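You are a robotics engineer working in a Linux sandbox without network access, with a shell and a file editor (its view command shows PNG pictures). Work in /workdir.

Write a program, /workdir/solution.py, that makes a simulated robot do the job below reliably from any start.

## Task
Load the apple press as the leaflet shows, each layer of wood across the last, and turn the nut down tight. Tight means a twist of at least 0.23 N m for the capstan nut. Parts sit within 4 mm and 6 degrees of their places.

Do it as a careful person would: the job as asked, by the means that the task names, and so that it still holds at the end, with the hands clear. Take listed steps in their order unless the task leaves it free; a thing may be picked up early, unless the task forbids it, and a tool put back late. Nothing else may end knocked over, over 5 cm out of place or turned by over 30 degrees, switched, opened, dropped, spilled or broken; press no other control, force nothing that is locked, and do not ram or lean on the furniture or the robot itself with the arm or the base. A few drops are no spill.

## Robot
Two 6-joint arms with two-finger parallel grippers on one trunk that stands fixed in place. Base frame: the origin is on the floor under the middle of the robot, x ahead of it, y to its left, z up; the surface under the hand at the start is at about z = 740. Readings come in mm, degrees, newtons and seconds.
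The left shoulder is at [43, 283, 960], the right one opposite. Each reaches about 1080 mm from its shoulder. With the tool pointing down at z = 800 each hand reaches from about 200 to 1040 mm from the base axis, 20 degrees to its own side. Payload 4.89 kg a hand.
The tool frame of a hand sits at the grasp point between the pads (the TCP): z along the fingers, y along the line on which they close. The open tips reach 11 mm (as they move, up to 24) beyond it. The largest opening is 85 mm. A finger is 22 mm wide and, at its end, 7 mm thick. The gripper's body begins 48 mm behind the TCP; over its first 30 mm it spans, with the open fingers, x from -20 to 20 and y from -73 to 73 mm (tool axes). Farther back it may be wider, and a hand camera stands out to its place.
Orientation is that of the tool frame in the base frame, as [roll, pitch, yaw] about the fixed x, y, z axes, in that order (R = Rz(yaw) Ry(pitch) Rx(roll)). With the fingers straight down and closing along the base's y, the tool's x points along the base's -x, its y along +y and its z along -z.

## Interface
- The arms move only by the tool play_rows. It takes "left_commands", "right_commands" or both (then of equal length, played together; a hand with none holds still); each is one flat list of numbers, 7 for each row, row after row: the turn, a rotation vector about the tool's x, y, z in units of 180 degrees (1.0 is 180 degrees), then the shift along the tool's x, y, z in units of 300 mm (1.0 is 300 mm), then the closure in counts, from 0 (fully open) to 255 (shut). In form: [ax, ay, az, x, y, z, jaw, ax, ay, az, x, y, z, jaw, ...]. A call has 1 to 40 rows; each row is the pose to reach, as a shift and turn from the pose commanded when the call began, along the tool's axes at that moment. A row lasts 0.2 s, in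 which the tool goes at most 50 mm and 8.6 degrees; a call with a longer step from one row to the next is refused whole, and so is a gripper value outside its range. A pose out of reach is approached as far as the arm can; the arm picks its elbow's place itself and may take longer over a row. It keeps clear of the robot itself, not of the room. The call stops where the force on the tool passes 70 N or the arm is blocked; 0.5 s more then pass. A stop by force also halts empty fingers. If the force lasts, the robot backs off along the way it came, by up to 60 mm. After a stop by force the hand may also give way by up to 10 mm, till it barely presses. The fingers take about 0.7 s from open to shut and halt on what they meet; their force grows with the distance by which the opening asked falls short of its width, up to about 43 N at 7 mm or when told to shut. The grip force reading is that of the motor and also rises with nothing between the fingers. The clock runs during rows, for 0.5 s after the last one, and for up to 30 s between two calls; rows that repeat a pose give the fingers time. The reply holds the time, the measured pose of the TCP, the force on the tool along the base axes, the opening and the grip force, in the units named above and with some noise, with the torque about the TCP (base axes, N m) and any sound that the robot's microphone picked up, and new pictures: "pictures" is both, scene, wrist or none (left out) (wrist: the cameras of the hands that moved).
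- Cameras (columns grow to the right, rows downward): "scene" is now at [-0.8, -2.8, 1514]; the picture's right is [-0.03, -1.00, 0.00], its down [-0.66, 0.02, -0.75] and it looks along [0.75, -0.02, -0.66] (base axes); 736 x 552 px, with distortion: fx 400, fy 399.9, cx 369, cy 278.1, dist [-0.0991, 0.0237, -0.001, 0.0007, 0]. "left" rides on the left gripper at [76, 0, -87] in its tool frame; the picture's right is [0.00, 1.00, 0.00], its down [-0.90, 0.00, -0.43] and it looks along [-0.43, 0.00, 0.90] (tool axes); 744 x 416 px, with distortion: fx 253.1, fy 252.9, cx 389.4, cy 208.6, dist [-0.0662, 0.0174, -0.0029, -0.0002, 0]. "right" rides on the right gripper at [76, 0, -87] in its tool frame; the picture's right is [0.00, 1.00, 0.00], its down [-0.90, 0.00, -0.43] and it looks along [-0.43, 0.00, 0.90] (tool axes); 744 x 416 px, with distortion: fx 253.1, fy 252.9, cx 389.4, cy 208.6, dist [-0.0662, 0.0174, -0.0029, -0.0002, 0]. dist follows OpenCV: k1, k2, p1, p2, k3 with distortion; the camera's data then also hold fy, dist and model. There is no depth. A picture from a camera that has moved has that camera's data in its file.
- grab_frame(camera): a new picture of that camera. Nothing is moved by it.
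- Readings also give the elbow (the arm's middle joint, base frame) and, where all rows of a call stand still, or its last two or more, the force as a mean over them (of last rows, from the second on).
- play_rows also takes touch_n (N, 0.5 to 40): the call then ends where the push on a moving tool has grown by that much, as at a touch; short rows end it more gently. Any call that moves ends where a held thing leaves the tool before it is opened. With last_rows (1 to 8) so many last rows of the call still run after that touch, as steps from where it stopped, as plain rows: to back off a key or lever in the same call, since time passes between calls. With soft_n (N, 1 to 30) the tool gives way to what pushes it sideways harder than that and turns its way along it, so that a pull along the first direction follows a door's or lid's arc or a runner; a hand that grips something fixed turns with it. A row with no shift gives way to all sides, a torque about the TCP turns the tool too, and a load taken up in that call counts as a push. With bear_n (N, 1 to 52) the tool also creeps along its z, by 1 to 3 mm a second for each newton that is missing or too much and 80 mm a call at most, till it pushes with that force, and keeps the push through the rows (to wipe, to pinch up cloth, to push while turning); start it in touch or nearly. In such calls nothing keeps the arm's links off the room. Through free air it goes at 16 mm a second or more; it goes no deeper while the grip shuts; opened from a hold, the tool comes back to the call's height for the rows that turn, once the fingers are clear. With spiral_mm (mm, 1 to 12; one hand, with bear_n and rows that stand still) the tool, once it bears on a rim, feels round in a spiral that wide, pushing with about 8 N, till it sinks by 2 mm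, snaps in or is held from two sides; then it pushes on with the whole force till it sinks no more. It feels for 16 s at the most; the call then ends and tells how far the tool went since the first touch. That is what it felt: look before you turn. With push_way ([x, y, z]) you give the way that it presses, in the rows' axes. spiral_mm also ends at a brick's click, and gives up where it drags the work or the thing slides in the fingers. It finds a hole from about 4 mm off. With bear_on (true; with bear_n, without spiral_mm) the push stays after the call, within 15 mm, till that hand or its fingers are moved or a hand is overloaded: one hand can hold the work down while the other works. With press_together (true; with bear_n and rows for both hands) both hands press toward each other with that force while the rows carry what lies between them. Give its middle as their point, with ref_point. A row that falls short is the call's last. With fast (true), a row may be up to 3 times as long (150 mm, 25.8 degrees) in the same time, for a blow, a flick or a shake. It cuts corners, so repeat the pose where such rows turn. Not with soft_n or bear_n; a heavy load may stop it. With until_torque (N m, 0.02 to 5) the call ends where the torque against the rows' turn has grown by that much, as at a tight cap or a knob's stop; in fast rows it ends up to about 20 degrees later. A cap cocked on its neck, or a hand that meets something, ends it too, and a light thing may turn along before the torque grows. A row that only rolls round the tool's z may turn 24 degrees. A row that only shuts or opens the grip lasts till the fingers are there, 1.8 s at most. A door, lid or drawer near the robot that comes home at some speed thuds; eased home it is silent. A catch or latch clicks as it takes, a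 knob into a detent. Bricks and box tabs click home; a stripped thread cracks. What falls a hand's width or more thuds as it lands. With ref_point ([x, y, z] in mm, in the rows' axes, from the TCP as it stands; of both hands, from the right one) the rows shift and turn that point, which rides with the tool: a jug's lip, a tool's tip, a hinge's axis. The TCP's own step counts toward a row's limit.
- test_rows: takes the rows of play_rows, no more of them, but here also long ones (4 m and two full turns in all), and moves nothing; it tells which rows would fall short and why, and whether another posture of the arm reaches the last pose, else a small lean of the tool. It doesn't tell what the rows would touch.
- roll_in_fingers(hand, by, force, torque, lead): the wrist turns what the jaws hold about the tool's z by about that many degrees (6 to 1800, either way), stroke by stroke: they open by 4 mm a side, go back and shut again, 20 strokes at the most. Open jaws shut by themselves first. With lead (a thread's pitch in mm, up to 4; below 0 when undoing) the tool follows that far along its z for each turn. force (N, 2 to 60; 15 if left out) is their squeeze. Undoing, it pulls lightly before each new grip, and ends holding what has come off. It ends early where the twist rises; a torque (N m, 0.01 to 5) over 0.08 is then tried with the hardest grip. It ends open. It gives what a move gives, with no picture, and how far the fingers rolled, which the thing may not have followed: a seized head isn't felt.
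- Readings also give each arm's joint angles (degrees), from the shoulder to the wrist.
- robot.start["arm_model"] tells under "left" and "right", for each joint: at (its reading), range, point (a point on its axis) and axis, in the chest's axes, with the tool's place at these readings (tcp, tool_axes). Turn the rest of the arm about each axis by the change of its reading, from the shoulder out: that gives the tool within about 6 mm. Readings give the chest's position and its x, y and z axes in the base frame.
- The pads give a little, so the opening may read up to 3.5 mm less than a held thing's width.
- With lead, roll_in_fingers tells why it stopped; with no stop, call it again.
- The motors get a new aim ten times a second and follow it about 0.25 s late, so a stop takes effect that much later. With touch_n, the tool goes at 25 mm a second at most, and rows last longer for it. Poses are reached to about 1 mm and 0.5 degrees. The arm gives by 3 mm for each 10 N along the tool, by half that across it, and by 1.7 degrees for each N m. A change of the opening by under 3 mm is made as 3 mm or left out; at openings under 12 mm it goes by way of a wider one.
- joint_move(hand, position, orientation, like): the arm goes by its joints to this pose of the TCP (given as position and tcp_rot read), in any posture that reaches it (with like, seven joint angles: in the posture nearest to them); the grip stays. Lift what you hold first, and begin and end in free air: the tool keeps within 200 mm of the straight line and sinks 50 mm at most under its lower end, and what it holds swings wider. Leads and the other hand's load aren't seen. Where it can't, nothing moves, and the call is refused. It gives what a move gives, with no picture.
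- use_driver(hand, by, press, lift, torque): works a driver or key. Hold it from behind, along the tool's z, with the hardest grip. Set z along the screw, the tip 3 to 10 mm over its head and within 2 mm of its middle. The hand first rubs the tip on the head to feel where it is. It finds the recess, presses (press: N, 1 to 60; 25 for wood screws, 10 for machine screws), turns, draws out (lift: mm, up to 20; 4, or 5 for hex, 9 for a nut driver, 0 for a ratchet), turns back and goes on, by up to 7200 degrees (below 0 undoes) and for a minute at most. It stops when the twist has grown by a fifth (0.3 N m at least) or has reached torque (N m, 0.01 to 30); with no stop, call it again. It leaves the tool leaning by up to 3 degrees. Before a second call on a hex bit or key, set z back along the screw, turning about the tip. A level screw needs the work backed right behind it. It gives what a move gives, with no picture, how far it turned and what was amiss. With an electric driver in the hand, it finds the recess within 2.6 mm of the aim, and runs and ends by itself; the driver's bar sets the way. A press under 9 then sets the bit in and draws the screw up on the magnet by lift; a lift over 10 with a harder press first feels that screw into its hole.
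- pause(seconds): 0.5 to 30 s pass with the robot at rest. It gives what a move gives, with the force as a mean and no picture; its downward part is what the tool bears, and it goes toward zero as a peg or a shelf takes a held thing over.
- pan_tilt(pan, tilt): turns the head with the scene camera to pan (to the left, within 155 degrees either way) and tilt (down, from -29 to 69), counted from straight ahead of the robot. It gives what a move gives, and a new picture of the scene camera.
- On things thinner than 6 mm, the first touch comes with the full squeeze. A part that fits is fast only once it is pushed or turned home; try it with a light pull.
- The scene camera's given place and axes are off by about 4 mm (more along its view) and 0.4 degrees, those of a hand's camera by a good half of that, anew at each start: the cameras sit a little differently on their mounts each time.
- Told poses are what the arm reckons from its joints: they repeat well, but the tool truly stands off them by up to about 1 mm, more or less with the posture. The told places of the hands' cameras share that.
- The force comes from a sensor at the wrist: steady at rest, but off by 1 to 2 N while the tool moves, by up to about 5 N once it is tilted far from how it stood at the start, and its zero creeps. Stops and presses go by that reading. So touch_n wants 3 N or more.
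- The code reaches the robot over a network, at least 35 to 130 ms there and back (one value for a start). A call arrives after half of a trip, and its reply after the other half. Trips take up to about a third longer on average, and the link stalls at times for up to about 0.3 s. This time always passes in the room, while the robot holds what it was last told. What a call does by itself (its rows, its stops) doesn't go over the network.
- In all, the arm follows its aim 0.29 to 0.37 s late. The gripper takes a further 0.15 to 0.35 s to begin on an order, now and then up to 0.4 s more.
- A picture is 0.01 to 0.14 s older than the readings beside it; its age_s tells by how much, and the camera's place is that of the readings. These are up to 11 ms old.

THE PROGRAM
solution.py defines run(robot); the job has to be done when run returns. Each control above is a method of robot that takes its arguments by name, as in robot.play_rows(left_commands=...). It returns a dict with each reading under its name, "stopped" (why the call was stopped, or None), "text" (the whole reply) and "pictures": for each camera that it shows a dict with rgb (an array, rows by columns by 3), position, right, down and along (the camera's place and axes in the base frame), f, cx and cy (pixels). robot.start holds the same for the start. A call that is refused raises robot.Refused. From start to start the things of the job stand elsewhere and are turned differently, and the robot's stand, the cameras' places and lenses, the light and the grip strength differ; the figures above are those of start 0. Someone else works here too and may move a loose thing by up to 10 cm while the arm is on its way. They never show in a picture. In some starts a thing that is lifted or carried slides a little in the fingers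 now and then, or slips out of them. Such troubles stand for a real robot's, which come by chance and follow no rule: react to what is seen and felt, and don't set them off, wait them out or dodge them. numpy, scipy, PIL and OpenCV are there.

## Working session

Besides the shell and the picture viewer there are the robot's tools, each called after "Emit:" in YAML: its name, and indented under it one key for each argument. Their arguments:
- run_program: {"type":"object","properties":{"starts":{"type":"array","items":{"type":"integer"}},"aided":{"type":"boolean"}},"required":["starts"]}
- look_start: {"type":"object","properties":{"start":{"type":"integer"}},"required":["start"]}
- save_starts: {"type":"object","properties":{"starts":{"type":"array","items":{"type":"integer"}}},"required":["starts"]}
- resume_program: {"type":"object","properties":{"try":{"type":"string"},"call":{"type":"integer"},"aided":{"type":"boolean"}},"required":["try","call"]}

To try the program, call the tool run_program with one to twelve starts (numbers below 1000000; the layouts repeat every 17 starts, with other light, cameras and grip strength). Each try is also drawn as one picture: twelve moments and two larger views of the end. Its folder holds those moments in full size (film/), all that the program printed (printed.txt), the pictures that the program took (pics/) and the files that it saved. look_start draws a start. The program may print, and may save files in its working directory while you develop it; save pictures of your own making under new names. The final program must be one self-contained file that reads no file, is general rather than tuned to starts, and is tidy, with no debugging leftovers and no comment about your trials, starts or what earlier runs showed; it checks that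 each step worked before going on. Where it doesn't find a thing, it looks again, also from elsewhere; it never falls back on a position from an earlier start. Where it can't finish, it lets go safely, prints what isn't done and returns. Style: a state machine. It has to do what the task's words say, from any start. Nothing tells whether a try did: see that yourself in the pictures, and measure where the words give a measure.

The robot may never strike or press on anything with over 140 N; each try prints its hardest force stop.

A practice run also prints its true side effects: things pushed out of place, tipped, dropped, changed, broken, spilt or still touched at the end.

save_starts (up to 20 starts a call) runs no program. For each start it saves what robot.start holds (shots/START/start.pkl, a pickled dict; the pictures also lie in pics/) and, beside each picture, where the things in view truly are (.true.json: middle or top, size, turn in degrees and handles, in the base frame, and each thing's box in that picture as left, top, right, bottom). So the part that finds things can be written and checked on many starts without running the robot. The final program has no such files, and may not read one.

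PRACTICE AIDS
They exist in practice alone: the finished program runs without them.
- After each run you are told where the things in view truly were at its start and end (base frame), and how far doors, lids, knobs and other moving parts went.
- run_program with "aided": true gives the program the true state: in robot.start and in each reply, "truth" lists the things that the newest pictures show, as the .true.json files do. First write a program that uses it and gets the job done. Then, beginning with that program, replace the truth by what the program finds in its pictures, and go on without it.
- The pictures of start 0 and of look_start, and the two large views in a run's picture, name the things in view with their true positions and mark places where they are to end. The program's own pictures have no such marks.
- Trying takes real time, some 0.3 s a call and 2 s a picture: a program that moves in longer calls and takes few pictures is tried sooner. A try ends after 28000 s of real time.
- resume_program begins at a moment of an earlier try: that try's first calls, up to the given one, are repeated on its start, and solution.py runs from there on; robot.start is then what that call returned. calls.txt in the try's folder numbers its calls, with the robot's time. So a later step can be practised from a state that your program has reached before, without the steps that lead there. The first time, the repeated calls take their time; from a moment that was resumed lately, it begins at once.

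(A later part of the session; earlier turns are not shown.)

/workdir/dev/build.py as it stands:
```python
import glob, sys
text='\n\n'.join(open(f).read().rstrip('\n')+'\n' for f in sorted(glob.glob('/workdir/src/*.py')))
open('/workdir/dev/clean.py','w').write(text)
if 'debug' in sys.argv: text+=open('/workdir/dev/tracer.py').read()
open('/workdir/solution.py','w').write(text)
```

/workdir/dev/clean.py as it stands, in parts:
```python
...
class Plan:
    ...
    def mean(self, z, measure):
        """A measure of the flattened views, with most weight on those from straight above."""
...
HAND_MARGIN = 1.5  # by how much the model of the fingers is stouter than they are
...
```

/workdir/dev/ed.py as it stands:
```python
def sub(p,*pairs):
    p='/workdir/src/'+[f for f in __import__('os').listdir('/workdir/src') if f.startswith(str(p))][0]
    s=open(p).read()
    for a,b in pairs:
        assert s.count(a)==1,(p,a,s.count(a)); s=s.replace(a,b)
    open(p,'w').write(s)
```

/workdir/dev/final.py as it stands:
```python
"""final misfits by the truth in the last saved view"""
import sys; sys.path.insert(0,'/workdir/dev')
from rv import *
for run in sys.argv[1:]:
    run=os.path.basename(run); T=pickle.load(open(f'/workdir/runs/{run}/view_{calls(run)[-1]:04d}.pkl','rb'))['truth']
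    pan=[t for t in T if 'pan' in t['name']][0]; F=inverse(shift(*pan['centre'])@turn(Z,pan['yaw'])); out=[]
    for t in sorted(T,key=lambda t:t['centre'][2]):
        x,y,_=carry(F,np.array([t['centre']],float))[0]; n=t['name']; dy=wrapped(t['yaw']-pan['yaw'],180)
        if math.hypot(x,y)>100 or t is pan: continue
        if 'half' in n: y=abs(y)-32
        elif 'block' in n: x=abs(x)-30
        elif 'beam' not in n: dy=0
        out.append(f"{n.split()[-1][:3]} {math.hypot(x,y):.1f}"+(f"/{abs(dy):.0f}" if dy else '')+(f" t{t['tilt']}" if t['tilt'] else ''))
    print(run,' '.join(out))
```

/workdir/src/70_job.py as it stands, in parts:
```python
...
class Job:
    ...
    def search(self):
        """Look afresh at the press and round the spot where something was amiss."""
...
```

```bash
cd /workdir && sed -i "s/dy=wrapped(t\['yaw'\]-pan/dy=wrapped(t.get('yaw',0)-pan/" dev/final.py && python3 dev/final.py runs/025* runs/023_start50 runs/020_start4*; for r in 025_start53 025_start51; do awk '/== CHOOSE/{n++} n<6' runs/$r/log.txt | grep "^== C[HE]\|fit.*bag\|push bag\|follow_press" | cut -c1-170 | tail -42; done
```

```text
025_start51 bag 1.4 cag 0.0 bag 3.0 boa 0.2 boa 0.2/1 blo 0.1 blo 0.9/1 bea 1.0/1 was 1.4 nut 0.0
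025_start52 bag 2.2 cag 0.0 bag 1.0 boa 1.1/1 boa 0.8 blo 0.9 blo 0.1/1 bea 1.0 was 0.0 nut 0.0
025_start53 bag 3.0 cag 1.4 bag 3.2 boa 2.0/1 boa 1.3 blo 2.5 blo 1.4 bea 1.0 was 1.4 nut 0.0
025_start54 bag 2.8 cag 0.0 bag 0.0 boa 1.1/1 boa 1.1/1 blo 0.5/1 blo 1.5/1 bea 1.4/1 was 1.0 nut 0.0
025_start55 bag 2.2 cag 0.0 bag 2.2 boa 1.1 boa 0.3 blo 0.7/1 blo 0.4 bea 0.0/1 was 0.0 nut 0.0
025_start56 bag 2.0 cag 1.0 bag 2.0 boa 0.8 boa 1.6 blo 1.4 blo 1.5 bea 0.0 was 0.0 nut 0.0
023_start50 bag 3.2 cag 0.0 bag 1.4 boa 1.4 boa 1.7 blo 1.0 blo 1.3 bea 1.4 was 1.4 nut 0.0
020_start40 bag 3.2 cag 1.0 bag 1.0 boa 0.8/1 boa 0.2 blo 1.4/1 blo 0.1 bea 1.0 was 1.0 nut 0.0
020_start42 bag 2.2 cag 1.0 bag 0.0 boa 2.2 boa 0.1/1 blo 1.0 blo 0.1 bea 1.4/1 was 0.0 nut 0.0
020_start44 bag 2.2 cag 0.0 bag 3.0 boa 0.0 boa 0.0 blo 0.0/1 blo 1.0 bea 1.0/1 was 1.0 nut 0.0
020_start47 bag 2.2 cag 1.0 bag 1.4 boa 1.2 boa 1.7 blo 0.6/1 blo 1.1 bea 2.0/1 was 1.0 nut 0.0
020_start49 bag 2.2 cag 1.4 bag 1.0 boa 0.2 boa 1.3 blo 0.9/1 blo 1.5 bea 0.0 was 0.0 nut 0.0
    fit[measure] bag n1 m0.62 moved [0.6, 0.8, -2.0] [806.7, -569.4, 749.9] yaw 23.3 tilt 0.8 | ERR [-0.1, 0.7, 0.4] dyaw 0.0 true tilt 0
    fit[measure] bag n1 m0.61 moved [0.2, 0.3, -0.2] [806.9, -569.2, 749.8] yaw 23.5 tilt 0.1 | ERR [-0.0, 0.9, 0.3] dyaw 0.0 true tilt 0
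    fit[refit] bag n1 m0.62 moved [0.5, 0.6, -1.7] [806.6, -569.7, 750.3] yaw 23.4 tilt 1.1 | ERR [-0.2, 0.5, 0.8] dyaw 0.0 true tilt 0
    fit[measure_load] bag n1 m0.65 moved [-1.4, -1.5, -0.1] [681.4, -199.5, 979.1] yaw -93.3 tilt 10.3 | ERR [1.6, -1.6, 0.3] dyaw 0.0 true tilt 11
    fit[measure_load] bag n1 m0.64 moved [-1.5, -1.3, 0.1] [681.3, -199.3, 979.2] yaw -93.3 tilt 10.2 | ERR [1.5, -1.4, 0.5] dyaw 0.0 true tilt 11
    fit[measure_load] bag n1 m0.65 moved [-1.4, -1.5, -0.1] [681.4, -199.5, 979.1] yaw -93.1 tilt 10.3 | ERR [1.6, -1.6, 0.3] dyaw 0.0 true tilt 11
    fit[measure_load] bag n1 m0.67 moved [-0.4, 0.0, -0.1] [769.0, -163.4, 977.8] yaw -93.6 tilt 10.4 | ERR [1.2, -1.3, 0.1] dyaw 0.0 true tilt 11
    fit[measure_load] bag n1 m0.67 moved [-0.5, 0.0, -0.1] [769.0, -163.4, 977.8] yaw -93.7 tilt 10.4 | ERR [1.2, -1.3, 0.0] dyaw 0.0 true tilt 11
    fit[measure_load] bag n1 m0.68 moved [-0.4, 0.0, -0.1] [769.0, -163.4, 977.8] yaw -93.6 tilt 10.4 | ERR [1.2, -1.3, 0.0] dyaw 0.0 true tilt 11
    fit[follow_press] pan n1 m0.63 moved [0.2, -0.6, 0.0] [772.8, -163.0, 740.0] yaw 0.0 tilt 0.1 | ERR [-0.1, -0.8, 0.0] dyaw 0.0 true tilt 0
== CHECK at call 54
    fit[follow_press] pan n1 m0.74 moved [-0.5, 0.3, -0.0] [772.3, -162.7, 740.0] yaw 0.0 tilt 0.1 | ERR [-0.6, -0.5, 0.0] dyaw 0.0 true tilt 0
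    fit[measure] bag n1 m0.64 moved [3.0, 1.9, -0.6] [771.0, -161.8, 779.4] yaw -93.4 tilt 0.5 | ERR [-0.0, 0.0, -0.1] dyaw 0.0 true tilt 0
== CHOOSE at call 56
    fit[measure] bag n1 m0.64 moved [0.4, -1.3, 1.5] [653.7, 36.9, 750.2] yaw 30.0 tilt 0.8 | ERR [0.9, -1.1, 0.7] dyaw 0.0 true tilt 0
    fit[measure] bag n1 m0.62 moved [0.2, -0.1, -0.0] [653.9, 36.8, 750.0] yaw 30.2 tilt 0.1 | ERR [0.9, -1.2, 0.5] dyaw 0.0 true tilt 0
    fit[refit] bag n1 m0.65 moved [0.4, -1.3, 1.3] [653.8, 36.9, 750.0] yaw 30.0 tilt 0.6 | ERR [0.9, -1.1, 0.5] dyaw 0.0 true tilt 0
    fit[measure_load] bag n1 m0.61 moved [-0.3, 0.6, 0.2] [682.9, -189.2, 979.6] yaw 147.4 tilt 10.8 | ERR [0.3, 2.1, -0.2] dyaw 0.0 true tilt 11
    fit[measure_load] bag n1 m0.61 moved [-0.3, 0.7, 0.1] [683.0, -189.1, 979.5] yaw 147.4 tilt 10.9 | ERR [0.3, 2.1, -0.2] dyaw 0.0 true tilt 11
    fit[measure_load] bag n1 m0.62 moved [-0.4, 0.7, 0.2] [682.9, -189.1, 979.6] yaw 147.4 tilt 10.8 | ERR [0.2, 2.1, -0.2] dyaw 0.0 true tilt 11
    fit[measure_load] bag n1 m0.63 moved [0.1, -0.1, -0.0] [773.8, -164.1, 978.4] yaw 147.2 tilt 11.1 | ERR [0.1, 2.1, 0.5] dyaw 0.0 true tilt 11
    fit[measure_load] bag n1 m0.62 moved [0.1, -0.2, -0.0] [773.8, -164.1, 978.4] yaw 147.2 tilt 11.1 | ERR [0.1, 2.0, 0.6] dyaw 0.0 true tilt 11
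    fit[measure_load] bag n1 m0.60 moved [-0.2, -0.3, 0.3] [773.6, -164.4, 978.6] yaw 146.0 tilt 10.5 | ERR [-0.2, 1.9, 0.8] dyaw 0.0 true tilt 11
    fit[follow_press] pan n1 m0.68 moved [0.2, 0.7, 0.0] [772.5, -162.1, 740.0] yaw 0.0 tilt 0.1 | ERR [-0.3, 0.2, 0.0] dyaw 0.0 true tilt 0
== CHECK at call 76
    fit[follow_press] pan n1 m0.74 moved [0.1, -0.3, 0.0] [772.7, -162.3, 740.1] yaw 0.0 tilt 0.2 | ERR [-0.2, -0.1, 0.1] dyaw 0.0 true tilt 0
    fit[measure] bag n1 m0.59 moved [-1.4, -2.2, -0.2] [772.0, -165.7, 812.9] yaw 146.7 tilt 0.1 | ERR [-0.0, 0.3, 0.4] dyaw 0.0 true tilt 0
== CHOOSE at call 78
   push bag right cost 0.7 [753.3, -251.2, 848.9] -> [755.8, -239.8, 848.9] lean 18
== CENTRE at call 78
== CHECK at call 84
    fit[follow_press] pan n1 m0.75 moved [-0.1, -0.8, -0.0] [772.6, -163.1, 740.0] yaw 0.0 tilt 0.1 | ERR [-0.3, -0.9, 0.0] dyaw 0.0 true tilt 0
    fit[measure] bag n1 m0.62 moved [0.2, -1.0, -0.5] [772.5, -165.0, 812.5] yaw 147.4 tilt 0.3 | ERR [0.6, -0.0, 0.0] dyaw 0.0 true tilt 0
== CHOOSE at call 86
    fit[follow_press] pan n1 m0.67 moved [0.2, 0.4, 0.0] [772.8, -162.7, 740.0] yaw 0.0 tilt 0.1 | ERR [-0.1, -0.5, 0.0] dyaw 0.0 true tilt 0
== CHECK at call 106
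    fit[follow_press] pan n1 m0.69 moved [-0.1, -0.1, 0.0] [772.6, -162.8, 740.0] yaw 0.0 tilt 0.1 | ERR [-0.2, -0.6, 0.0] dyaw 0.0 true tilt 0
    fit[refit] bag n1 m0.62 moved [-0.2, 0.1, -1.7] [772.2, -164.4, 810.8] yaw 147.5 tilt 1.0 | ERR [0.4, 0.4, -1.7] dyaw 0.0 true tilt 0
== CHOOSE at call 108
    fit[follow_press] pan n1 m0.63 moved [-0.7, 0.9, 0.0] [771.9, -161.9, 740.0] yaw 0.0 tilt 0.1 | ERR [-0.9, 0.3, 0.0] dyaw 0.0 true tilt 0
== CHECK at call 128
    fit[follow_press] pan n1 m0.77 moved [0.6, -0.2, 0.0] [772.5, -162.1, 740.0] yaw 0.0 tilt 0.1 | ERR [-0.4, 0.1, 0.0] dyaw 0.0 true tilt 0
    fit[refit] bag n1 m0.65 moved [-0.4, 0.7, 0.3] [649.7, 188.5, 749.2] yaw 29.5 tilt 0.7 | ERR [-0.2, 0.6, -0.3] dyaw 0.0 true tilt 0
    fit[measure] bag n4 m0.67 moved [-0.2, 0.3, 0.1] [649.8, 188.2, 749.0] yaw 29.5 tilt 0.8 | ERR [0.0, 0.2, -0.5] dyaw 0.0 true tilt 0
    fit[measure] bag n4 m0.66 moved [0.1, -0.2, -0.5] [649.9, 188.0, 749.5] yaw 29.4 tilt 0.2 | ERR [-0.1, 0.0, 0.0] dyaw 0.0 true tilt 0
    fit[measure_load] bag n1 m0.68 moved [-0.5, 0.5, -0.5] [647.5, 12.4, 978.0] yaw -33.3 tilt 10.5 | ERR [0.1, 0.0, -0.8] dyaw 0.0 true tilt 11
    fit[measure_load] bag n1 m0.66 moved [-0.4, 0.6, -0.5] [647.6, 12.4, 978.0] yaw -33.2 tilt 10.6 | ERR [0.1, 0.1, -0.8] dyaw 0.0 true tilt 11
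    fit[measure_load] bag n1 m0.65 moved [-0.2, 1.1, -0.9] [647.7, 12.6, 977.7] yaw -34.1 tilt 11.5 | ERR [0.3, 0.6, -1.2] dyaw 0.0 true tilt 11
    fit[measure_load] bag n1 m0.65 moved [0.5, 0.5, 0.2] [726.6, -39.2, 978.7] yaw -33.0 tilt 11.0 | ERR [0.2, -0.3, -1.1] dyaw 0.0 true tilt 11
    fit[measure_load] bag n1 m0.65 moved [0.5, 0.5, 0.2] [726.6, -39.2, 978.7] yaw -33.0 tilt 11.0 | ERR [0.2, -0.4, -1.2] dyaw 0.0 true tilt 11
    fit[measure_load] bag n1 m0.64 moved [0.8, 0.5, -0.2] [727.0, -39.2, 978.3] yaw -33.4 tilt 11.6 | ERR [0.4, -0.3, -1.5] dyaw 0.0 true tilt 11
    fit[follow_press] pan n1 m0.67 moved [0.1, 0.4, -0.0] [728.5, -40.5, 740.0] yaw 0.1 tilt 0.1 | ERR [-0.5, -0.4, -0.0] dyaw 0.0 true tilt 0
== CHECK at call 55
    fit[follow_press] pan n1 m0.75 moved [-0.3, 0.0, -0.0] [728.1, -40.4, 740.0] yaw 0.1 tilt 0.1 | ERR [-0.9, -0.4, -0.0] dyaw 0.0 true tilt 0
    fit[measure] bag n1 m0.59 moved [0.2, -2.2, -0.4] [727.5, -39.8, 779.6] yaw -33.7 tilt 0.5 | ERR [-0.5, -0.7, 0.1] dyaw 0.0 true tilt 0
== CHOOSE at call 57
    fit[measure] bag n1 m0.59 moved [-0.2, 0.4, 0.3] [803.4, -391.1, 750.2] yaw 29.8 tilt 0.3 | ERR [-1.5, -1.1, 0.7] dyaw 0.0 true tilt 0
    fit[measure] bag n1 m0.60 moved [0.1, 0.0, 0.0] [803.5, -391.0, 750.0] yaw 29.7 tilt 0.0 | ERR [-1.5, -1.0, 0.5] dyaw 0.0 true tilt 0
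    fit[refit] bag n1 m0.61 moved [-0.2, 0.4, 0.3] [803.4, -391.1, 750.1] yaw 29.5 tilt 0.3 | ERR [-1.5, -1.0, 0.6] dyaw 0.0 true tilt 0
    fit[measure] bag n4 m0.60 moved [-0.2, 0.2, 0.3] [803.4, -391.3, 750.2] yaw 29.9 tilt 0.5 | ERR [-1.5, -1.3, 0.7] dyaw 0.0 true tilt 0
    fit[measure] bag n4 m0.60 moved [0.2, -0.0, 0.1] [803.5, -391.3, 750.1] yaw 30.1 tilt 0.1 | ERR [-1.4, -1.3, 0.6] dyaw 0.0 true tilt 0
    fit[measure_load] bag n1 m0.60 moved [1.0, 0.3, 0.1] [646.1, -84.2, 979.5] yaw 24.8 tilt 10.8 | ERR [-1.2, -0.3, 0.7] dyaw 0.0 true tilt 11
    fit[measure_load] bag n1 m0.60 moved [1.1, 0.4, 0.0] [646.2, -84.1, 979.4] yaw 24.7 tilt 11.0 | ERR [-1.1, -0.2, 0.6] dyaw 0.0 true tilt 11
    fit[measure_load] bag n1 m0.63 moved [1.1, 0.6, -0.1] [646.2, -83.9, 979.3] yaw 25.0 tilt 10.8 | ERR [-1.2, 0.0, 0.5] dyaw 0.0 true tilt 11
    fit[measure_load] bag n1 m0.63 moved [-0.2, 0.2, -0.1] [728.7, -42.2, 978.8] yaw 24.2 tilt 10.3 | ERR [-1.7, 0.9, 0.0] dyaw 0.0 true tilt 11
    fit[measure_load] bag n1 m0.65 moved [-0.2, -0.1, -0.2] [728.7, -42.3, 978.7] yaw 25.1 tilt 10.9 | ERR [-1.7, 0.6, -0.1] dyaw 0.0 true tilt 11
    fit[measure_load] bag n1 m0.64 moved [-0.2, 0.3, -0.3] [728.9, -42.0, 978.6] yaw 23.7 tilt 10.7 | ERR [-1.7, 1.0, -0.2] dyaw 0.0 true tilt 11
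    fit[follow_press] pan n1 m0.72 moved [-0.3, -0.6, -0.0] [727.9, -41.1, 740.0] yaw 0.1 tilt 0.1 | ERR [-1.1, -1.0, -0.0] dyaw 0.0 true tilt 0
== CHECK at call 78
    fit[follow_press] pan n1 m0.76 moved [0.3, 0.1, 0.0] [728.2, -41.0, 740.0] yaw 0.1 tilt 0.1 | ERR [-0.8, -0.9, -0.0] dyaw 0.0 true tilt 0
    fit[measure] bag n1 m0.61 moved [-0.5, 0.0, -0.5] [728.5, -42.9, 812.5] yaw 25.6 tilt 0.1 | ERR [-0.5, 0.1, 0.0] dyaw 0.0 true tilt 0
== CHOOSE at call 80
    fit[follow_press] pan n1 m0.66 moved [0.6, -0.5, -0.0] [728.8, -41.4, 740.0] yaw 0.1 tilt 0.1 | ERR [-0.2, -1.4, -0.0] dyaw 0.0 true tilt 0
== CHECK at call 101
    fit[follow_press] pan n1 m0.69 moved [0.1, 0.7, -0.0] [728.9, -40.7, 740.0] yaw 0.1 tilt 0.1 | ERR [-0.1, -0.6, -0.0] dyaw 0.0 true tilt 0
    fit[refit] bag n1 m0.56 moved [-0.2, -1.1, -1.3] [728.4, -44.1, 811.3] yaw 25.3 tilt 2.3 | ERR [0.0, -0.8, -1.2] dyaw 0.0 true tilt 0
== CHOOSE at call 103
    fit[follow_press] pan n1 m0.62 moved [-0.4, -0.7, 0.0] [728.5, -41.4, 740.0] yaw 0.1 tilt 0.1 | ERR [-0.5, -1.4, -0.0] dyaw 0.0 true tilt 0
== CHECK at call 123
    fit[follow_press] pan n1 m0.71 moved [-1.2, -0.9, -0.0] [727.4, -42.4, 740.0] yaw 0.1 tilt 0.1 | ERR [-1.6, -2.3, -0.0] dyaw 0.0 true tilt 0
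== CHOOSE at call 125
    fit[follow_press] pan n1 m0.73 moved [0.5, 2.4, 0.0] [727.9, -40.0, 740.0] yaw 0.1 tilt 0.1 | ERR [-1.1, 0.1, -0.0] dyaw 0.0 true tilt 0
== CHECK at call 146
    fit[follow_press] pan n1 m0.83 moved [-0.0, -0.3, -0.0] [727.9, -40.3, 740.0] yaw 0.1 tilt 0.1 | ERR [-1.1, -0.2, -0.0] dyaw 0.0 true tilt 0
```

```bash
cd /workdir && cat > w/t29.py <<'E'
import sys,re,glob,numpy as np
E=[]
for f in glob.glob('/workdir/runs/02[035]_*/log.txt')+glob.glob('/workdir/runs/019_*/log.txt'):
    st=''; pan=None
    for l in open(f):
        if l.startswith('=='): st=l.split()[1]
        m=re.search(r'fit\[(\w+)\] (\w+) n1 .*ERR (\[.*?\])',l)
        if m and st=='CHECK':
            e=np.array(eval(m.group(3)))[:2]
            if m.group(2)=='pan': pan=e
            elif m.group(1)=='measure' and m.group(2)=='bag': E.append((f.split('/')[-2][:3],*(e-pan)))
for b in sorted({e[0] for e in E}):
    A=np.array([e[1:] for e in E if e[0]==b]); print(b,len(A),A.mean(0).round(2),A.std(0).round(2),np.sort(np.linalg.norm(A,axis=1))[-4:].round(1))
E
python3 w/t29.py
```

```text
019 23 [0.28 0.53] [1.04 0.73] [1.3 1.3 1.4 5.5]
020 27 [-0.13 -0.12] [1.09 1.62] [1.1 1.3 1.3 9.3]
023 8 [0.06 0.3 ] [0.64 0.33] [0.8 0.9 1.  1.1]
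025 20 [0.04 0.35] [0.61 0.69] [1.3 1.4 1.5 1.7]
```

```bash
cd /workdir && cat > w/t29.py <<'E'
import sys,re,glob,numpy as np
M=[]
for f in glob.glob('/workdir/runs/02[0135]_*/log.txt')+glob.glob('/workdir/runs/01[679]_*/log.txt'):
    st=''; pan=None; prev=[]
    for i,l in enumerate(open(f)):
        if l.startswith('=='): st=l.split()[1]
        m=re.search(r'fit\[(\w+)\] (\w+) n(\d) m([\d.]+).*ERR (\[.*?\])',l)
        if m and st=='CHECK':
            e=np.array(eval(m.group(5)))[:2]
            if m.group(2)=='pan': pan=e
            elif m.group(1)=='measure' and m.group(2)=='bag':
                M.append(float(m.group(4)))
                if np.linalg.norm(e-pan)>2 or M[-1]<0.53: print(f.split('/')[-2],i,l.strip()[:170])
print(np.percentile(M,[0,5,10,25,50,90]))
E
python3 w/t29.py
```

```text
025_start56 160 fit[measure] bag n1 m0.51 moved [0.4, 1.0, -0.4] [756.6, -63.3, 812.6] yaw -88.1 tilt 0.8 | ERR [-0.2, 0.5, 0.1] dyaw 0.0 true tilt 0
025_start55 100 fit[measure] bag n1 m0.52 moved [-1.9, -3.3, -0.2] [599.6, -37.9, 779.8] yaw -23.0 tilt 0.8 | ERR [-0.2, -1.7, 0.3] dyaw 0.0 true tilt 0
025_start55 187 fit[measure] bag n1 m0.52 moved [-1.8, 1.4, -0.6] [599.8, -36.2, 812.4] yaw -23.2 tilt 0.4 | ERR [-0.2, -1.3, -0.1] dyaw 0.0 true tilt 0
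020_start50 187 fit[measure] bag n1 m0.52 moved [0.3, 0.0, -0.2] [817.1, -73.7, 812.8] yaw 143.1 tilt 0.8 | ERR [1.3, 1.5, 0.3] dyaw 0.0 true tilt 0
020_start50 231 fit[measure] bag n1 m0.52 moved [0.9, -0.8, -0.3] [815.6, -75.7, 812.7] yaw 142.4 tilt 0.5 | ERR [0.6, 1.4, 0.2] dyaw 0.0 true tilt 0
020_start40 159 fit[measure] bag n1 m0.31 moved [0.3, 5.5, 0.0] [853.4, -22.6, 813.0] yaw 142.4 tilt 0.4 | ERR [-6.5, -6.7, 0.5] dyaw 0.0 true tilt 0
019_start47 159 fit[measure] bag n1 m0.37 moved [-5.2, -7.3, -0.1] [829.7, -37.0, 812.9] yaw -25.6 tilt 0.5 | ERR [5.6, 2.2, 0.4] dyaw 0.0 true tilt 0
[0.31 0.52 0.53 0.57 0.6  0.63]
```

```bash
cd /workdir && PYTHONPATH=dev python3 - <<'E'
from ed import sub
sub(60,("HAND_MARGIN = 1.5  # by how much the model of the fingers is stouter than they are","PUSH_GIVE = 2.4  # by how much fingers and bag give way before the bag moves"),
("- HAND_MARGIN) @ near","- PUSH_GIVE) @ near"))
E
grep -n "HAND_MARGIN\|PUSH_GIVE" src/*.py; python3 dev/build.py debug; cp -r src w/src_v7
```

```text
src/60_plan.py:8:PUSH_GIVE = 2.4  # by how much fingers and bag give way before the bag moves
src/60_plan.py:192:        touching = shift(-BAG.distance(carry(near, hand_points(0))).min() - PUSH_GIVE) @ near
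```

Emit:
run_program:
  starts: [57,58,59,60,61,62]
  aided: true

```text
start 57: the program ran to its end; ended at 1011 s after 499 calls; force stops 0; side effects: none; picture: runs/026_start57/film.png
truly, at the start (base frame, mm): apple press pan middle [855.0, -30.0, 840.0], turned -94.0 degrees; slatted cage middle [868.0, 362.0, 792.0], turned 5.0 degrees; pomace bag middle [757.0, 177.0, 766.0], turned 85.0 degrees; pomace bag middle [898.0, -382.0, 766.0], turned -88.0 degrees; half-moon board middle [706.0, 370.0, 763.0], turned 57.0 degrees; press block middle [896.0, -202.0, 761.0], turned -88.0 degrees; half-moon board middle [967.0, 166.0, 763.0], turned 28.0 degrees; press block middle [899.0, -262.0, 761.0], turned -88.0 degrees; cross beam middle [769.0, -245.0, 760.0], turned -91.0 degrees; iron washer middle [797.0, -392.0, 753.0], turned 7.0 degrees; capstan nut middle [660.0, -362.0, 755.0], turned 38.0 degrees; block board middle [821.0, -315.0, 749.0], turned -88.0 degrees; cage board middle [830.0, 260.0, 745.0], turned -90.0 degrees
truly, at the end (base frame, mm): apple press pan middle [855.0, -30.0, 840.0], turned -94.0 degrees; slatted cage middle [854.0, -29.0, 822.0], turned -111.0 degrees; pomace bag middle [854.0, -30.0, 796.0], turned -35.0 degrees; pomace bag middle [854.0, -28.0, 829.0], turned -32.0 degrees; half-moon board middle [823.0, -27.0, 859.0], turned 86.0 degrees; press block middle [857.0, 1.0, 883.0], turned -94.0 degrees; half-moon board middle [888.0, -32.0, 859.0], turned -95.0 degrees; press block middle [853.0, -59.0, 883.0], turned -95.0 degrees; cross beam middle [856.0, -30.0, 904.0], turned -94.0 degrees; iron washer middle [856.0, -30.0, 917.0], turned -68.0 degrees; capstan nut middle [855.0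, -30.0, 936.0], turned 37.0 degrees
The bag is in its place.
The bag is in its place.
The cage is in its place.
The half-moon board is in its place.
The half-moon board is in its place.
The block is in its place.
The block is in its place.
The beam is in its place.
The washer is in its place.
The nut is in its place.
screw: the fingers met something on the way to the nut
screw: the fingers met something on the way to the nut
screw: the fingers met something on the way to the nut
The nut is tight, at 0.36 N m.
The press is loaded and tight.

start 58: the program ran to its end; ended at 956 s after 409 calls; force stops 0; side effects: none; picture: runs/026_start58/film.png
truly, at the start (base frame, mm): apple press pan middle [717.0, -68.0, 840.0], turned -89.0 degrees; slatted cage middle [805.0, 324.0, 792.0], turned -95.0 degrees; pomace bag middle [653.0, 138.0, 766.0], turned -90.0 degrees; pomace bag middle [805.0, -440.0, 766.0], turned -90.0 degrees; half-moon board middle [569.0, 283.0, 760.0], turned 82.0 degrees; press block middle [810.0, -260.0, 761.0], turned -90.0 degrees; half-moon board middle [849.0, 153.0, 763.0], turned -18.0 degrees; press block middle [810.0, -320.0, 761.0], turned -90.0 degrees; cross beam middle [638.0, -332.0, 760.0], turned -34.0 degrees; iron washer middle [665.0, -425.0, 759.0], turned 28.0 degrees; capstan nut middle [551.0, -421.0, 755.0], turned 161.0 degrees; cage board middle [730.0, 210.0, 745.0], turned -90.0 degrees; block board middle [730.0, -370.0, 749.0], turned -90.0 degrees
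truly, at the end (base frame, mm): apple press pan middle [718.0, -69.0, 840.0], turned -89.0 degrees; slatted cage middle [718.0, -69.0, 822.0], turned -105.0 degrees; pomace bag middle [718.0, -67.0, 829.0], turned 152.0 degrees; pomace bag middle [716.0, -70.0, 796.0], turned -88.0 degrees; half-moon board middle [686.0, -69.0, 859.0], turned 91.0 degrees; press block middle [719.0, -100.0, 883.0], turned -88.0 degrees; half-moon board middle [751.0, -67.0, 859.0], turned -88.0 degrees; press block middle [717.0, -39.0, 883.0], turned -88.0 degrees; cross beam middle [718.0, -69.0, 904.0], turned -88.0 degrees; iron washer middle [719.0, -69.0, 917.0], turned -123.0 degrees; capstan nut middle [718.0, -69.0, 936.0], turned -91.0 degrees
The bag is in its place.
The bag is in its place.
The cage is in its place.
The half-moon board is in its place.
The half-moon board is in its place.
The block is in its place.
The block is in its place.
The beam is in its place.
The washer is in its place.
The nut is in its place.
The nut is tight, at 0.35 N m.
The press is loaded and tight.

start 59: the program ran to its end; ended at 1066 s after 476 calls; force stops 0; side effects: none; picture: runs/026_start59/film.png
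truly, at the start (base frame, mm): apple press pan middle [780.0, -80.0, 840.0], turned -90.0 degrees; slatted cage middle [784.0, 325.0, 792.0], turned 92.0 degrees; pomace bag middle [768.0, 117.0, 766.0], turned -5.0 degrees; pomace bag middle [856.0, -454.0, 766.0], turned 119.0 degrees; half-moon board middle [619.0, 286.0, 760.0], turned 78.0 degrees; press block middle [860.0, -260.0, 761.0], turned -90.0 degrees; half-moon board middle [918.0, 247.0, 763.0], turned 84.0 degrees; press block middle [825.0, -315.0, 761.0], turned 64.0 degrees; cross beam middle [701.0, -372.0, 760.0], turned 29.0 degrees; iron washer middle [945.0, -306.0, 748.0], turned 91.0 degrees; capstan nut middle [679.0, -263.0, 765.0], turned -108.0 degrees; block board middle [780.0, -370.0, 749.0], turned -90.0 degrees; cage board middle [780.0, 210.0, 745.0], turned -90.0 degrees
truly, at the end (base frame, mm): apple press pan middle [780.0, -80.0, 840.0], turned -90.0 degrees; slatted cage middle [780.0, -81.0, 822.0], turned -122.0 degrees; pomace bag middle [781.0, -81.0, 829.0], turned -31.0 degrees; pomace bag middle [779.0, -82.0, 796.0], turned 29.0 degrees; half-moon board middle [812.0, -81.0, 859.0], turned -90.0 degrees; press block middle [780.0, -51.0, 883.0], turned -90.0 degrees; half-moon board middle [749.0, -80.0, 859.0], turned 90.0 degrees; press block middle [780.0, -111.0, 883.0], turned 90.0 degrees; cross beam middle [780.0, -81.0, 904.0], turned -90.0 degrees; iron washer middle [780.0, -81.0, 917.0], turned -180.0 degrees; capstan nut middle [780.0, -80.0, 936.0], turned -80.0 degrees
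The bag is in its place.
The bag is in its place.
carry: stopped in row 10 (left hand): the held thing left the tool; the commanded pose is now the measured one
The cage is in its place.
The half-moon board is in its place.
grasp: stopped in row 8 (left hand): the held thing left the tool; the commanded pose is now the measured one
The half-moon board is in its place.
The block is in its place.
The block is in its place.
The beam is in its place.
The washer is in its place.
The nut is in its place.
The nut is tight, at 0.45 N m.
The press is loaded and tight.

start 60: the program ran to its end; ended at 1024 s after 457 calls; force stops 0; side effects: none; picture: runs/026_start60/film.png
truly, at the start (base frame, mm): apple press pan middle [692.0, -133.0, 840.0], turned -12.0 degrees; slatted cage middle [839.0, 261.0, 792.0], turned 79.0 degrees; pomace bag middle [703.0, 88.0, 766.0], turned -90.0 degrees; pomace bag middle [855.0, -490.0, 766.0], turned -90.0 degrees; half-moon board middle [623.0, 276.0, 762.0], turned -5.0 degrees; press block middle [860.0, -310.0, 761.0], turned -90.0 degrees; half-moon board middle [908.0, 38.0, 763.0], turned 80.0 degrees; press block middle [912.0, -376.0, 761.0], turned -114.0 degrees; cross beam middle [758.0, -339.0, 760.0], turned -74.0 degrees; iron washer middle [747.0, -487.0, 753.0], turned 82.0 degrees; capstan nut middle [680.0, -350.0, 765.0], turned -90.0 degrees; cage board middle [780.0, 160.0, 745.0], turned -90.0 degrees
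truly, at the end (base frame, mm): apple press pan middle [692.0, -133.0, 840.0], turned -12.0 degrees; slatted cage middle [693.0, -134.0, 822.0], turned -12.0 degrees; pomace bag middle [691.0, -135.0, 796.0], turned 168.0 degrees; half-moon board middle [699.0, -101.0, 859.0], turned -11.0 degrees; press block middle [722.0, -140.0, 883.0], turned 169.0 degrees; half-moon board middle [685.0, -166.0, 859.0], turned 168.0 degrees; press block middle [663.0, -128.0, 883.0], turned -11.0 degrees; cross beam middle [693.0, -134.0, 904.0], turned -12.0 degrees; iron washer middle [693.0, -134.0, 917.0], turned 71.0 degrees; capstan nut middle [692.0, -133.0, 936.0], turned -80.0 degrees
The bag is in its place.
The bag is in its place.
The cage is in its place.
The half-moon board is in its place.
The half-moon board is in its place.
carry: the block is not seen in the fingers
carry: the block is not seen in the fingers
choose: no way is found to take the washer
The block is in its place.
The block is in its place.
The beam is in its place.
The washer is in its place.
The nut is in its place.
The nut is tight, at 0.38 N m.
The press is loaded and tight.

start 61: the program ran to its end; ended at 881 s after 390 calls; force stops 0; side effects: none; picture: runs/026_start61/film.png
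truly, at the start (base frame, mm): apple press pan middle [740.0, 30.0, 840.0], turned 90.0 degrees; slatted cage middle [648.0, -377.0, 790.0], turned -33.0 degrees; pomace bag middle [847.0, -188.0, 766.0], turned 90.0 degrees; pomace bag middle [695.0, 390.0, 766.0], turned 90.0 degrees; half-moon board middle [929.0, -363.0, 761.0], turned 179.0 degrees; press block middle [714.0, 199.0, 761.0], turned -87.0 degrees; half-moon board middle [643.0, -163.0, 763.0], turned -40.0 degrees; press block middle [635.0, 282.0, 761.0], turned -96.0 degrees; cross beam middle [794.0, 278.0, 760.0], turned -91.0 degrees; iron washer middle [829.0, 443.0, 753.0], turned 166.0 degrees; capstan nut middle [882.0, 297.0, 765.0], turned 48.0 degrees; apple press leaflet middle [470.0, 415.0, 873.0], turned 90.0 degrees; small red t-shirt middle [489.0, 21.0, 772.0], its own corners (two of the hem, then the upper outer ends) [[574.0, 35.0, 742.0], [497.0, 17.0, 741.0], [441.0, 119.0, 741.0], [546.0, -53.0, 741.0]], the middle of its top edge [399.0, 48.0, 742.0], 21% lying open; cage board middle [770.0, -260.0, 745.0], turned 90.0 degrees
truly, at the end (base frame, mm): apple press pan middle [740.0, 30.0, 840.0], turned 90.0 degrees; slatted cage middle [740.0, 30.0, 822.0], turned 106.0 degrees; pomace bag middle [743.0, 29.0, 796.0], turned 151.0 degrees; pomace bag middle [740.0, 29.0, 829.0], turned 31.0 degrees; half-moon board middle [772.0, 29.0, 859.0], turned -90.0 degrees; press block middle [740.0, -1.0, 883.0], turned -90.0 degrees; half-moon board middle [708.0, 29.0, 859.0], turned 90.0 degrees; press block middle [740.0, 59.0, 883.0], turned -90.0 degrees; cross beam middle [741.0, 29.0, 904.0], turned -90.0 degrees; iron washer middle [741.0, 29.0, 917.0], turned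 -162.0 degrees; capstan nut middle [740.0, 30.0, 936.0], turned -141.0 degrees; apple press leaflet middle [470.0, 415.0, 873.0], turned 90.0 degrees
The bag is in its place.
The bag is in its place.
The cage is in its place.
The half-moon board is in its place.
The half-moon board is in its place.
The block is in its place.
The block is in its place.
The beam is in its place.
The washer is in its place.
The nut is in its place.
The nut is tight, at 0.36 N m.
The press is loaded and tight.

start 62: the program ran to its end; ended at 955 s after 412 calls; force stops 0; side effects: none; picture: runs/026_start62/film.png
truly, at the start (base frame, mm): apple press pan middle [651.0, -75.0, 840.0], turned 85.0 degrees; slatted cage middle [766.0, 316.0, 792.0], turned -83.0 degrees; pomace bag middle [603.0, 138.0, 766.0], turned -90.0 degrees; pomace bag middle [745.0, -469.0, 766.0], turned 63.0 degrees; half-moon board middle [567.0, 295.0, 763.0], turned -81.0 degrees; press block middle [767.0, -254.0, 761.0], turned -93.0 degrees; half-moon board middle [814.0, 98.0, 763.0], turned -175.0 degrees; press block middle [765.0, -314.0, 761.0], turned -93.0 degrees; cross beam middle [661.0, -289.0, 760.0], turned -93.0 degrees; iron washer middle [588.0, -475.0, 753.0], turned 109.0 degrees; capstan nut middle [583.0, -346.0, 765.0], turned 122.0 degrees; cage board middle [680.0, 210.0, 745.0], turned -90.0 degrees; block board middle [683.0, -360.0, 749.0], turned -93.0 degrees; apple press leaflet middle [956.0, -459.0, 873.0], turned -91.0 degrees
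truly, at the end (base frame, mm): apple press pan middle [652.0, -76.0, 840.0], turned 85.0 degrees; slatted cage middle [651.0, -76.0, 822.0], turned -177.0 degrees; pomace bag middle [652.0, -76.0, 829.0], turned -155.0 degrees; pomace bag middle [654.0, -76.0, 796.0], turned 144.0 degrees; half-moon board middle [683.0, -78.0, 859.0], turned -95.0 degrees; press block middle [654.0, -48.0, 883.0], turned -95.0 degrees; half-moon board middle [620.0, -73.0, 859.0], turned 86.0 degrees; press block middle [649.0, -107.0, 883.0], turned -95.0 degrees; cross beam middle [652.0, -77.0, 904.0], turned 85.0 degrees; iron washer middle [652.0, -77.0, 917.0], turned 114.0 degrees; capstan nut middle [652.0, -76.0, 936.0], turned 171.0 degrees
The bag is in its place.
The bag is in its place.
The cage is in its place.
The half-moon board is in its place.
The half-moon board is in its place.
The block is in its place.
The block is in its place.
The beam is in its place.
The washer is in its place.
The nut is in its place.
The nut is tight, at 0.35 N m.
The press is loaded and tight.
```

```bash
cd /workdir && python3 dev/final.py runs/026*; grep -n -B9 -A1 "SETBACK" runs/026_start57/log.txt | grep -v follow_press | cut -c1-250 | awk '!/measure_nut/ || ++n%5==0'
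```

```text
026_start57 bag 1.0 cag 1.4 bag 2.2 boa 0.8 boa 1.1/1 blo 1.1 blo 0.9/1 bea 1.0 was 1.0 nut 0.0
026_start58 bag 2.2 cag 0.0 bag 2.0 boa 0.6 boa 1.8/1 blo 1.1/1 blo 0.5/1 bea 0.0/1 was 1.0 nut 0.0
026_start59 bag 2.2 cag 1.0 bag 1.4 boa 1.0 boa 1.0 blo 1.0 blo 1.0 bea 1.0 was 1.0 nut 0.0
026_start60 cag 1.4 boa 0.8/1 boa 1.7 blo 1.0/1 blo 1.3/1 bea 1.4 was 1.4 nut 0.0
026_start61 bag 3.2 cag 0.0 bag 1.0 boa 1.0 boa 1.0 blo 1.0 blo 1.0 bea 1.4 was 1.4 nut 0.0
026_start62 bag 2.0 cag 1.0 bag 0.0 boa 1.2 boa 0.2/1 blo 2.0 blo 1.2 bea 1.0 was 1.0 nut 0.0
686-  #342 t0 grab  {'camera': 'right'}
688-    fit[<genexpr>] nut n1 m0.44 moved [-0.2, -0.6, -0.1] [854.1, -31.5, 926.2] yaw 144.4 tilt 0.4 | ERR [-1.0, -1.6, -0.8] dyaw 18.4 true tilt 0
689-    fit[<genexpr>] nut n1 m0.44 moved [-0.2, -0.5, -0.3] [854.1, -31.4, 926.0] yaw 148.2 tilt 0.2 | ERR [-0.9, -1.5, -1.0] dyaw 22.2 true tilt 0
690-    fit[<genexpr>] nut n1 m0.43 moved [-0.4, -0.4, -0.1] [854.0, -31.3, 926.2] yaw 166.6 tilt 0.4 | ERR [-1.1, -1.4, -0.8] dyaw 40.6 true tilt 0
691-    fit[<genexpr>] nut n1 m0.46 moved [-0.3, -0.5, -0.2] [854.1, -31.4, 926.1] yaw -172.6 tilt 0.3 | ERR [-1.0, -1.4, -0.9] dyaw 61.4 true tilt 0
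692-    fit[<genexpr>] nut n1 m0.46 moved [-0.3, -0.4, -0.1] [854.2, -31.2, 926.2] yaw -171.9 tilt 0.8 | ERR [-1.0, -1.3, -0.8] dyaw 62.1 true tilt 0
693-  #343 t702 play 7  r [844.9, -33.8, 989.8] [180.0, 12.1, -157.7] w47.2 F[0.2, 0.3, 0.3] T[-0.03, 0.04, 0.0]
694-  #344 t704 play 7 {'touch_n': 5.0} r [847.7, -31.8, 974.5] [179.9, 12.0, -157.8] w47.2 F[0.4, -0.7, 1.0] T[0.05, 0.1, 0.02] !! stopped in row 6 (right hand): the force on the tool changed by as much as was asked; the commanded pose now lies on t
695:** SETBACK the fingers met something on the way to the nut
696-== RECOVER at call 344
--
738-  #355 t0 grab  {'camera': 'right'}
740-    fit[<genexpr>] nut n1 m0.42 moved [0.4, -0.7, -0.1] [855.1, -31.2, 926.0] yaw -169.3 tilt 0.5 | ERR [0.1, -1.4, -1.0] dyaw 65.7 true tilt 0
741-    fit[<genexpr>] nut n1 m0.45 moved [0.3, -0.8, 0.0] [855.0, -31.3, 926.2] yaw -166.5 tilt 0.5 | ERR [-0.1, -1.5, -0.8] dyaw 68.5 true tilt 0
742-    fit[<genexpr>] nut n1 m0.40 moved [0.4, -0.7, -0.0] [855.1, -31.3, 926.1] yaw -142.2 tilt 0.4 | ERR [0.0, -1.4, -0.9] dyaw -87.2 true tilt 0
743-    fit[<genexpr>] nut n1 m0.41 moved [0.4, -0.7, 0.1] [855.1, -31.3, 926.2] yaw -130.6 tilt 0.5 | ERR [0.0, -1.4, -0.8] dyaw -75.6 true tilt 0
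744-    fit[<genexpr>] nut n1 m0.44 moved [0.5, -0.7, -0.0] [855.1, -31.3, 926.1] yaw -120.7 tilt 0.3 | ERR [0.1, -1.4, -0.9] dyaw -65.7 true tilt 0
745-  #356 t728 play 2  r [845.2, -33.6, 989.5] [179.9, 12.1, -152.5] w47.2 F[0.4, -0.3, 0.1] T[0.04, 0.06, 0.01]
746-  #357 t730 play 7 {'touch_n': 5.0} r [848.4, -32.7, 974.0] [179.9, 12.1, -152.6] w47.2 F[0.2, -0.2, 0.7] T[0.02, 0.07, 0.02] !! stopped in row 6 (right hand): the force on the tool changed by as much as was asked; the commanded pose now lies on 
747:** SETBACK the fingers met something on the way to the nut
748-== RECOVER at call 357
--
790-  #368 t0 grab  {'camera': 'right'}
792-    fit[<genexpr>] nut n1 m0.42 moved [0.4, -0.4, -0.2] [855.0, -31.5, 925.9] yaw -173.3 tilt 0.4 | ERR [0.1, -1.6, -1.1] dyaw 63.7 true tilt 0
793-    fit[<genexpr>] nut n1 m0.42 moved [0.6, -0.5, -0.4] [855.2, -31.6, 925.8] yaw -151.4 tilt 0.2 | ERR [0.2, -1.6, -1.2] dyaw 85.6 true tilt 0
794-    fit[<genexpr>] nut n1 m0.40 moved [0.4, -0.6, -0.2] [855.2, -31.6, 926.0] yaw -129.6 tilt 0.6 | ERR [0.1, -1.8, -1.0] dyaw -72.6 true tilt 0
795-    fit[<genexpr>] nut n1 m0.43 moved [0.5, -0.6, -0.3] [855.2, -31.7, 925.9] yaw -116.6 tilt 0.2 | ERR [0.2, -1.7, -1.1] dyaw -59.6 true tilt 0
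796-    fit[<genexpr>] nut n1 m0.43 moved [0.5, -0.6, -0.3] [855.2, -31.6, 925.9] yaw -116.1 tilt 0.5 | ERR [0.2, -1.7, -1.1] dyaw -59.1 true tilt 0
797-  #369 t756 play 6  r [850.4, -39.8, 989.5] [-179.9, 12.0, -116.3] w47.2 F[-0.2, -0.1, -0.2] T[0.03, -0.02, 0.01]
798-  #370 t758 play 7 {'touch_n': 5.0} r [852.9, -37.1, 975.6] [-179.7, 12.0, -116.4] w47.2 F[0.3, 0.2, 0.8] T[0.06, -0.03, 0.03] !! stopped in row 6 (right hand): the force on the tool changed by as much as was asked; the commanded pose now lies on
799:** SETBACK the fingers met something on the way to the nut
800-== RECOVER at call 370
```

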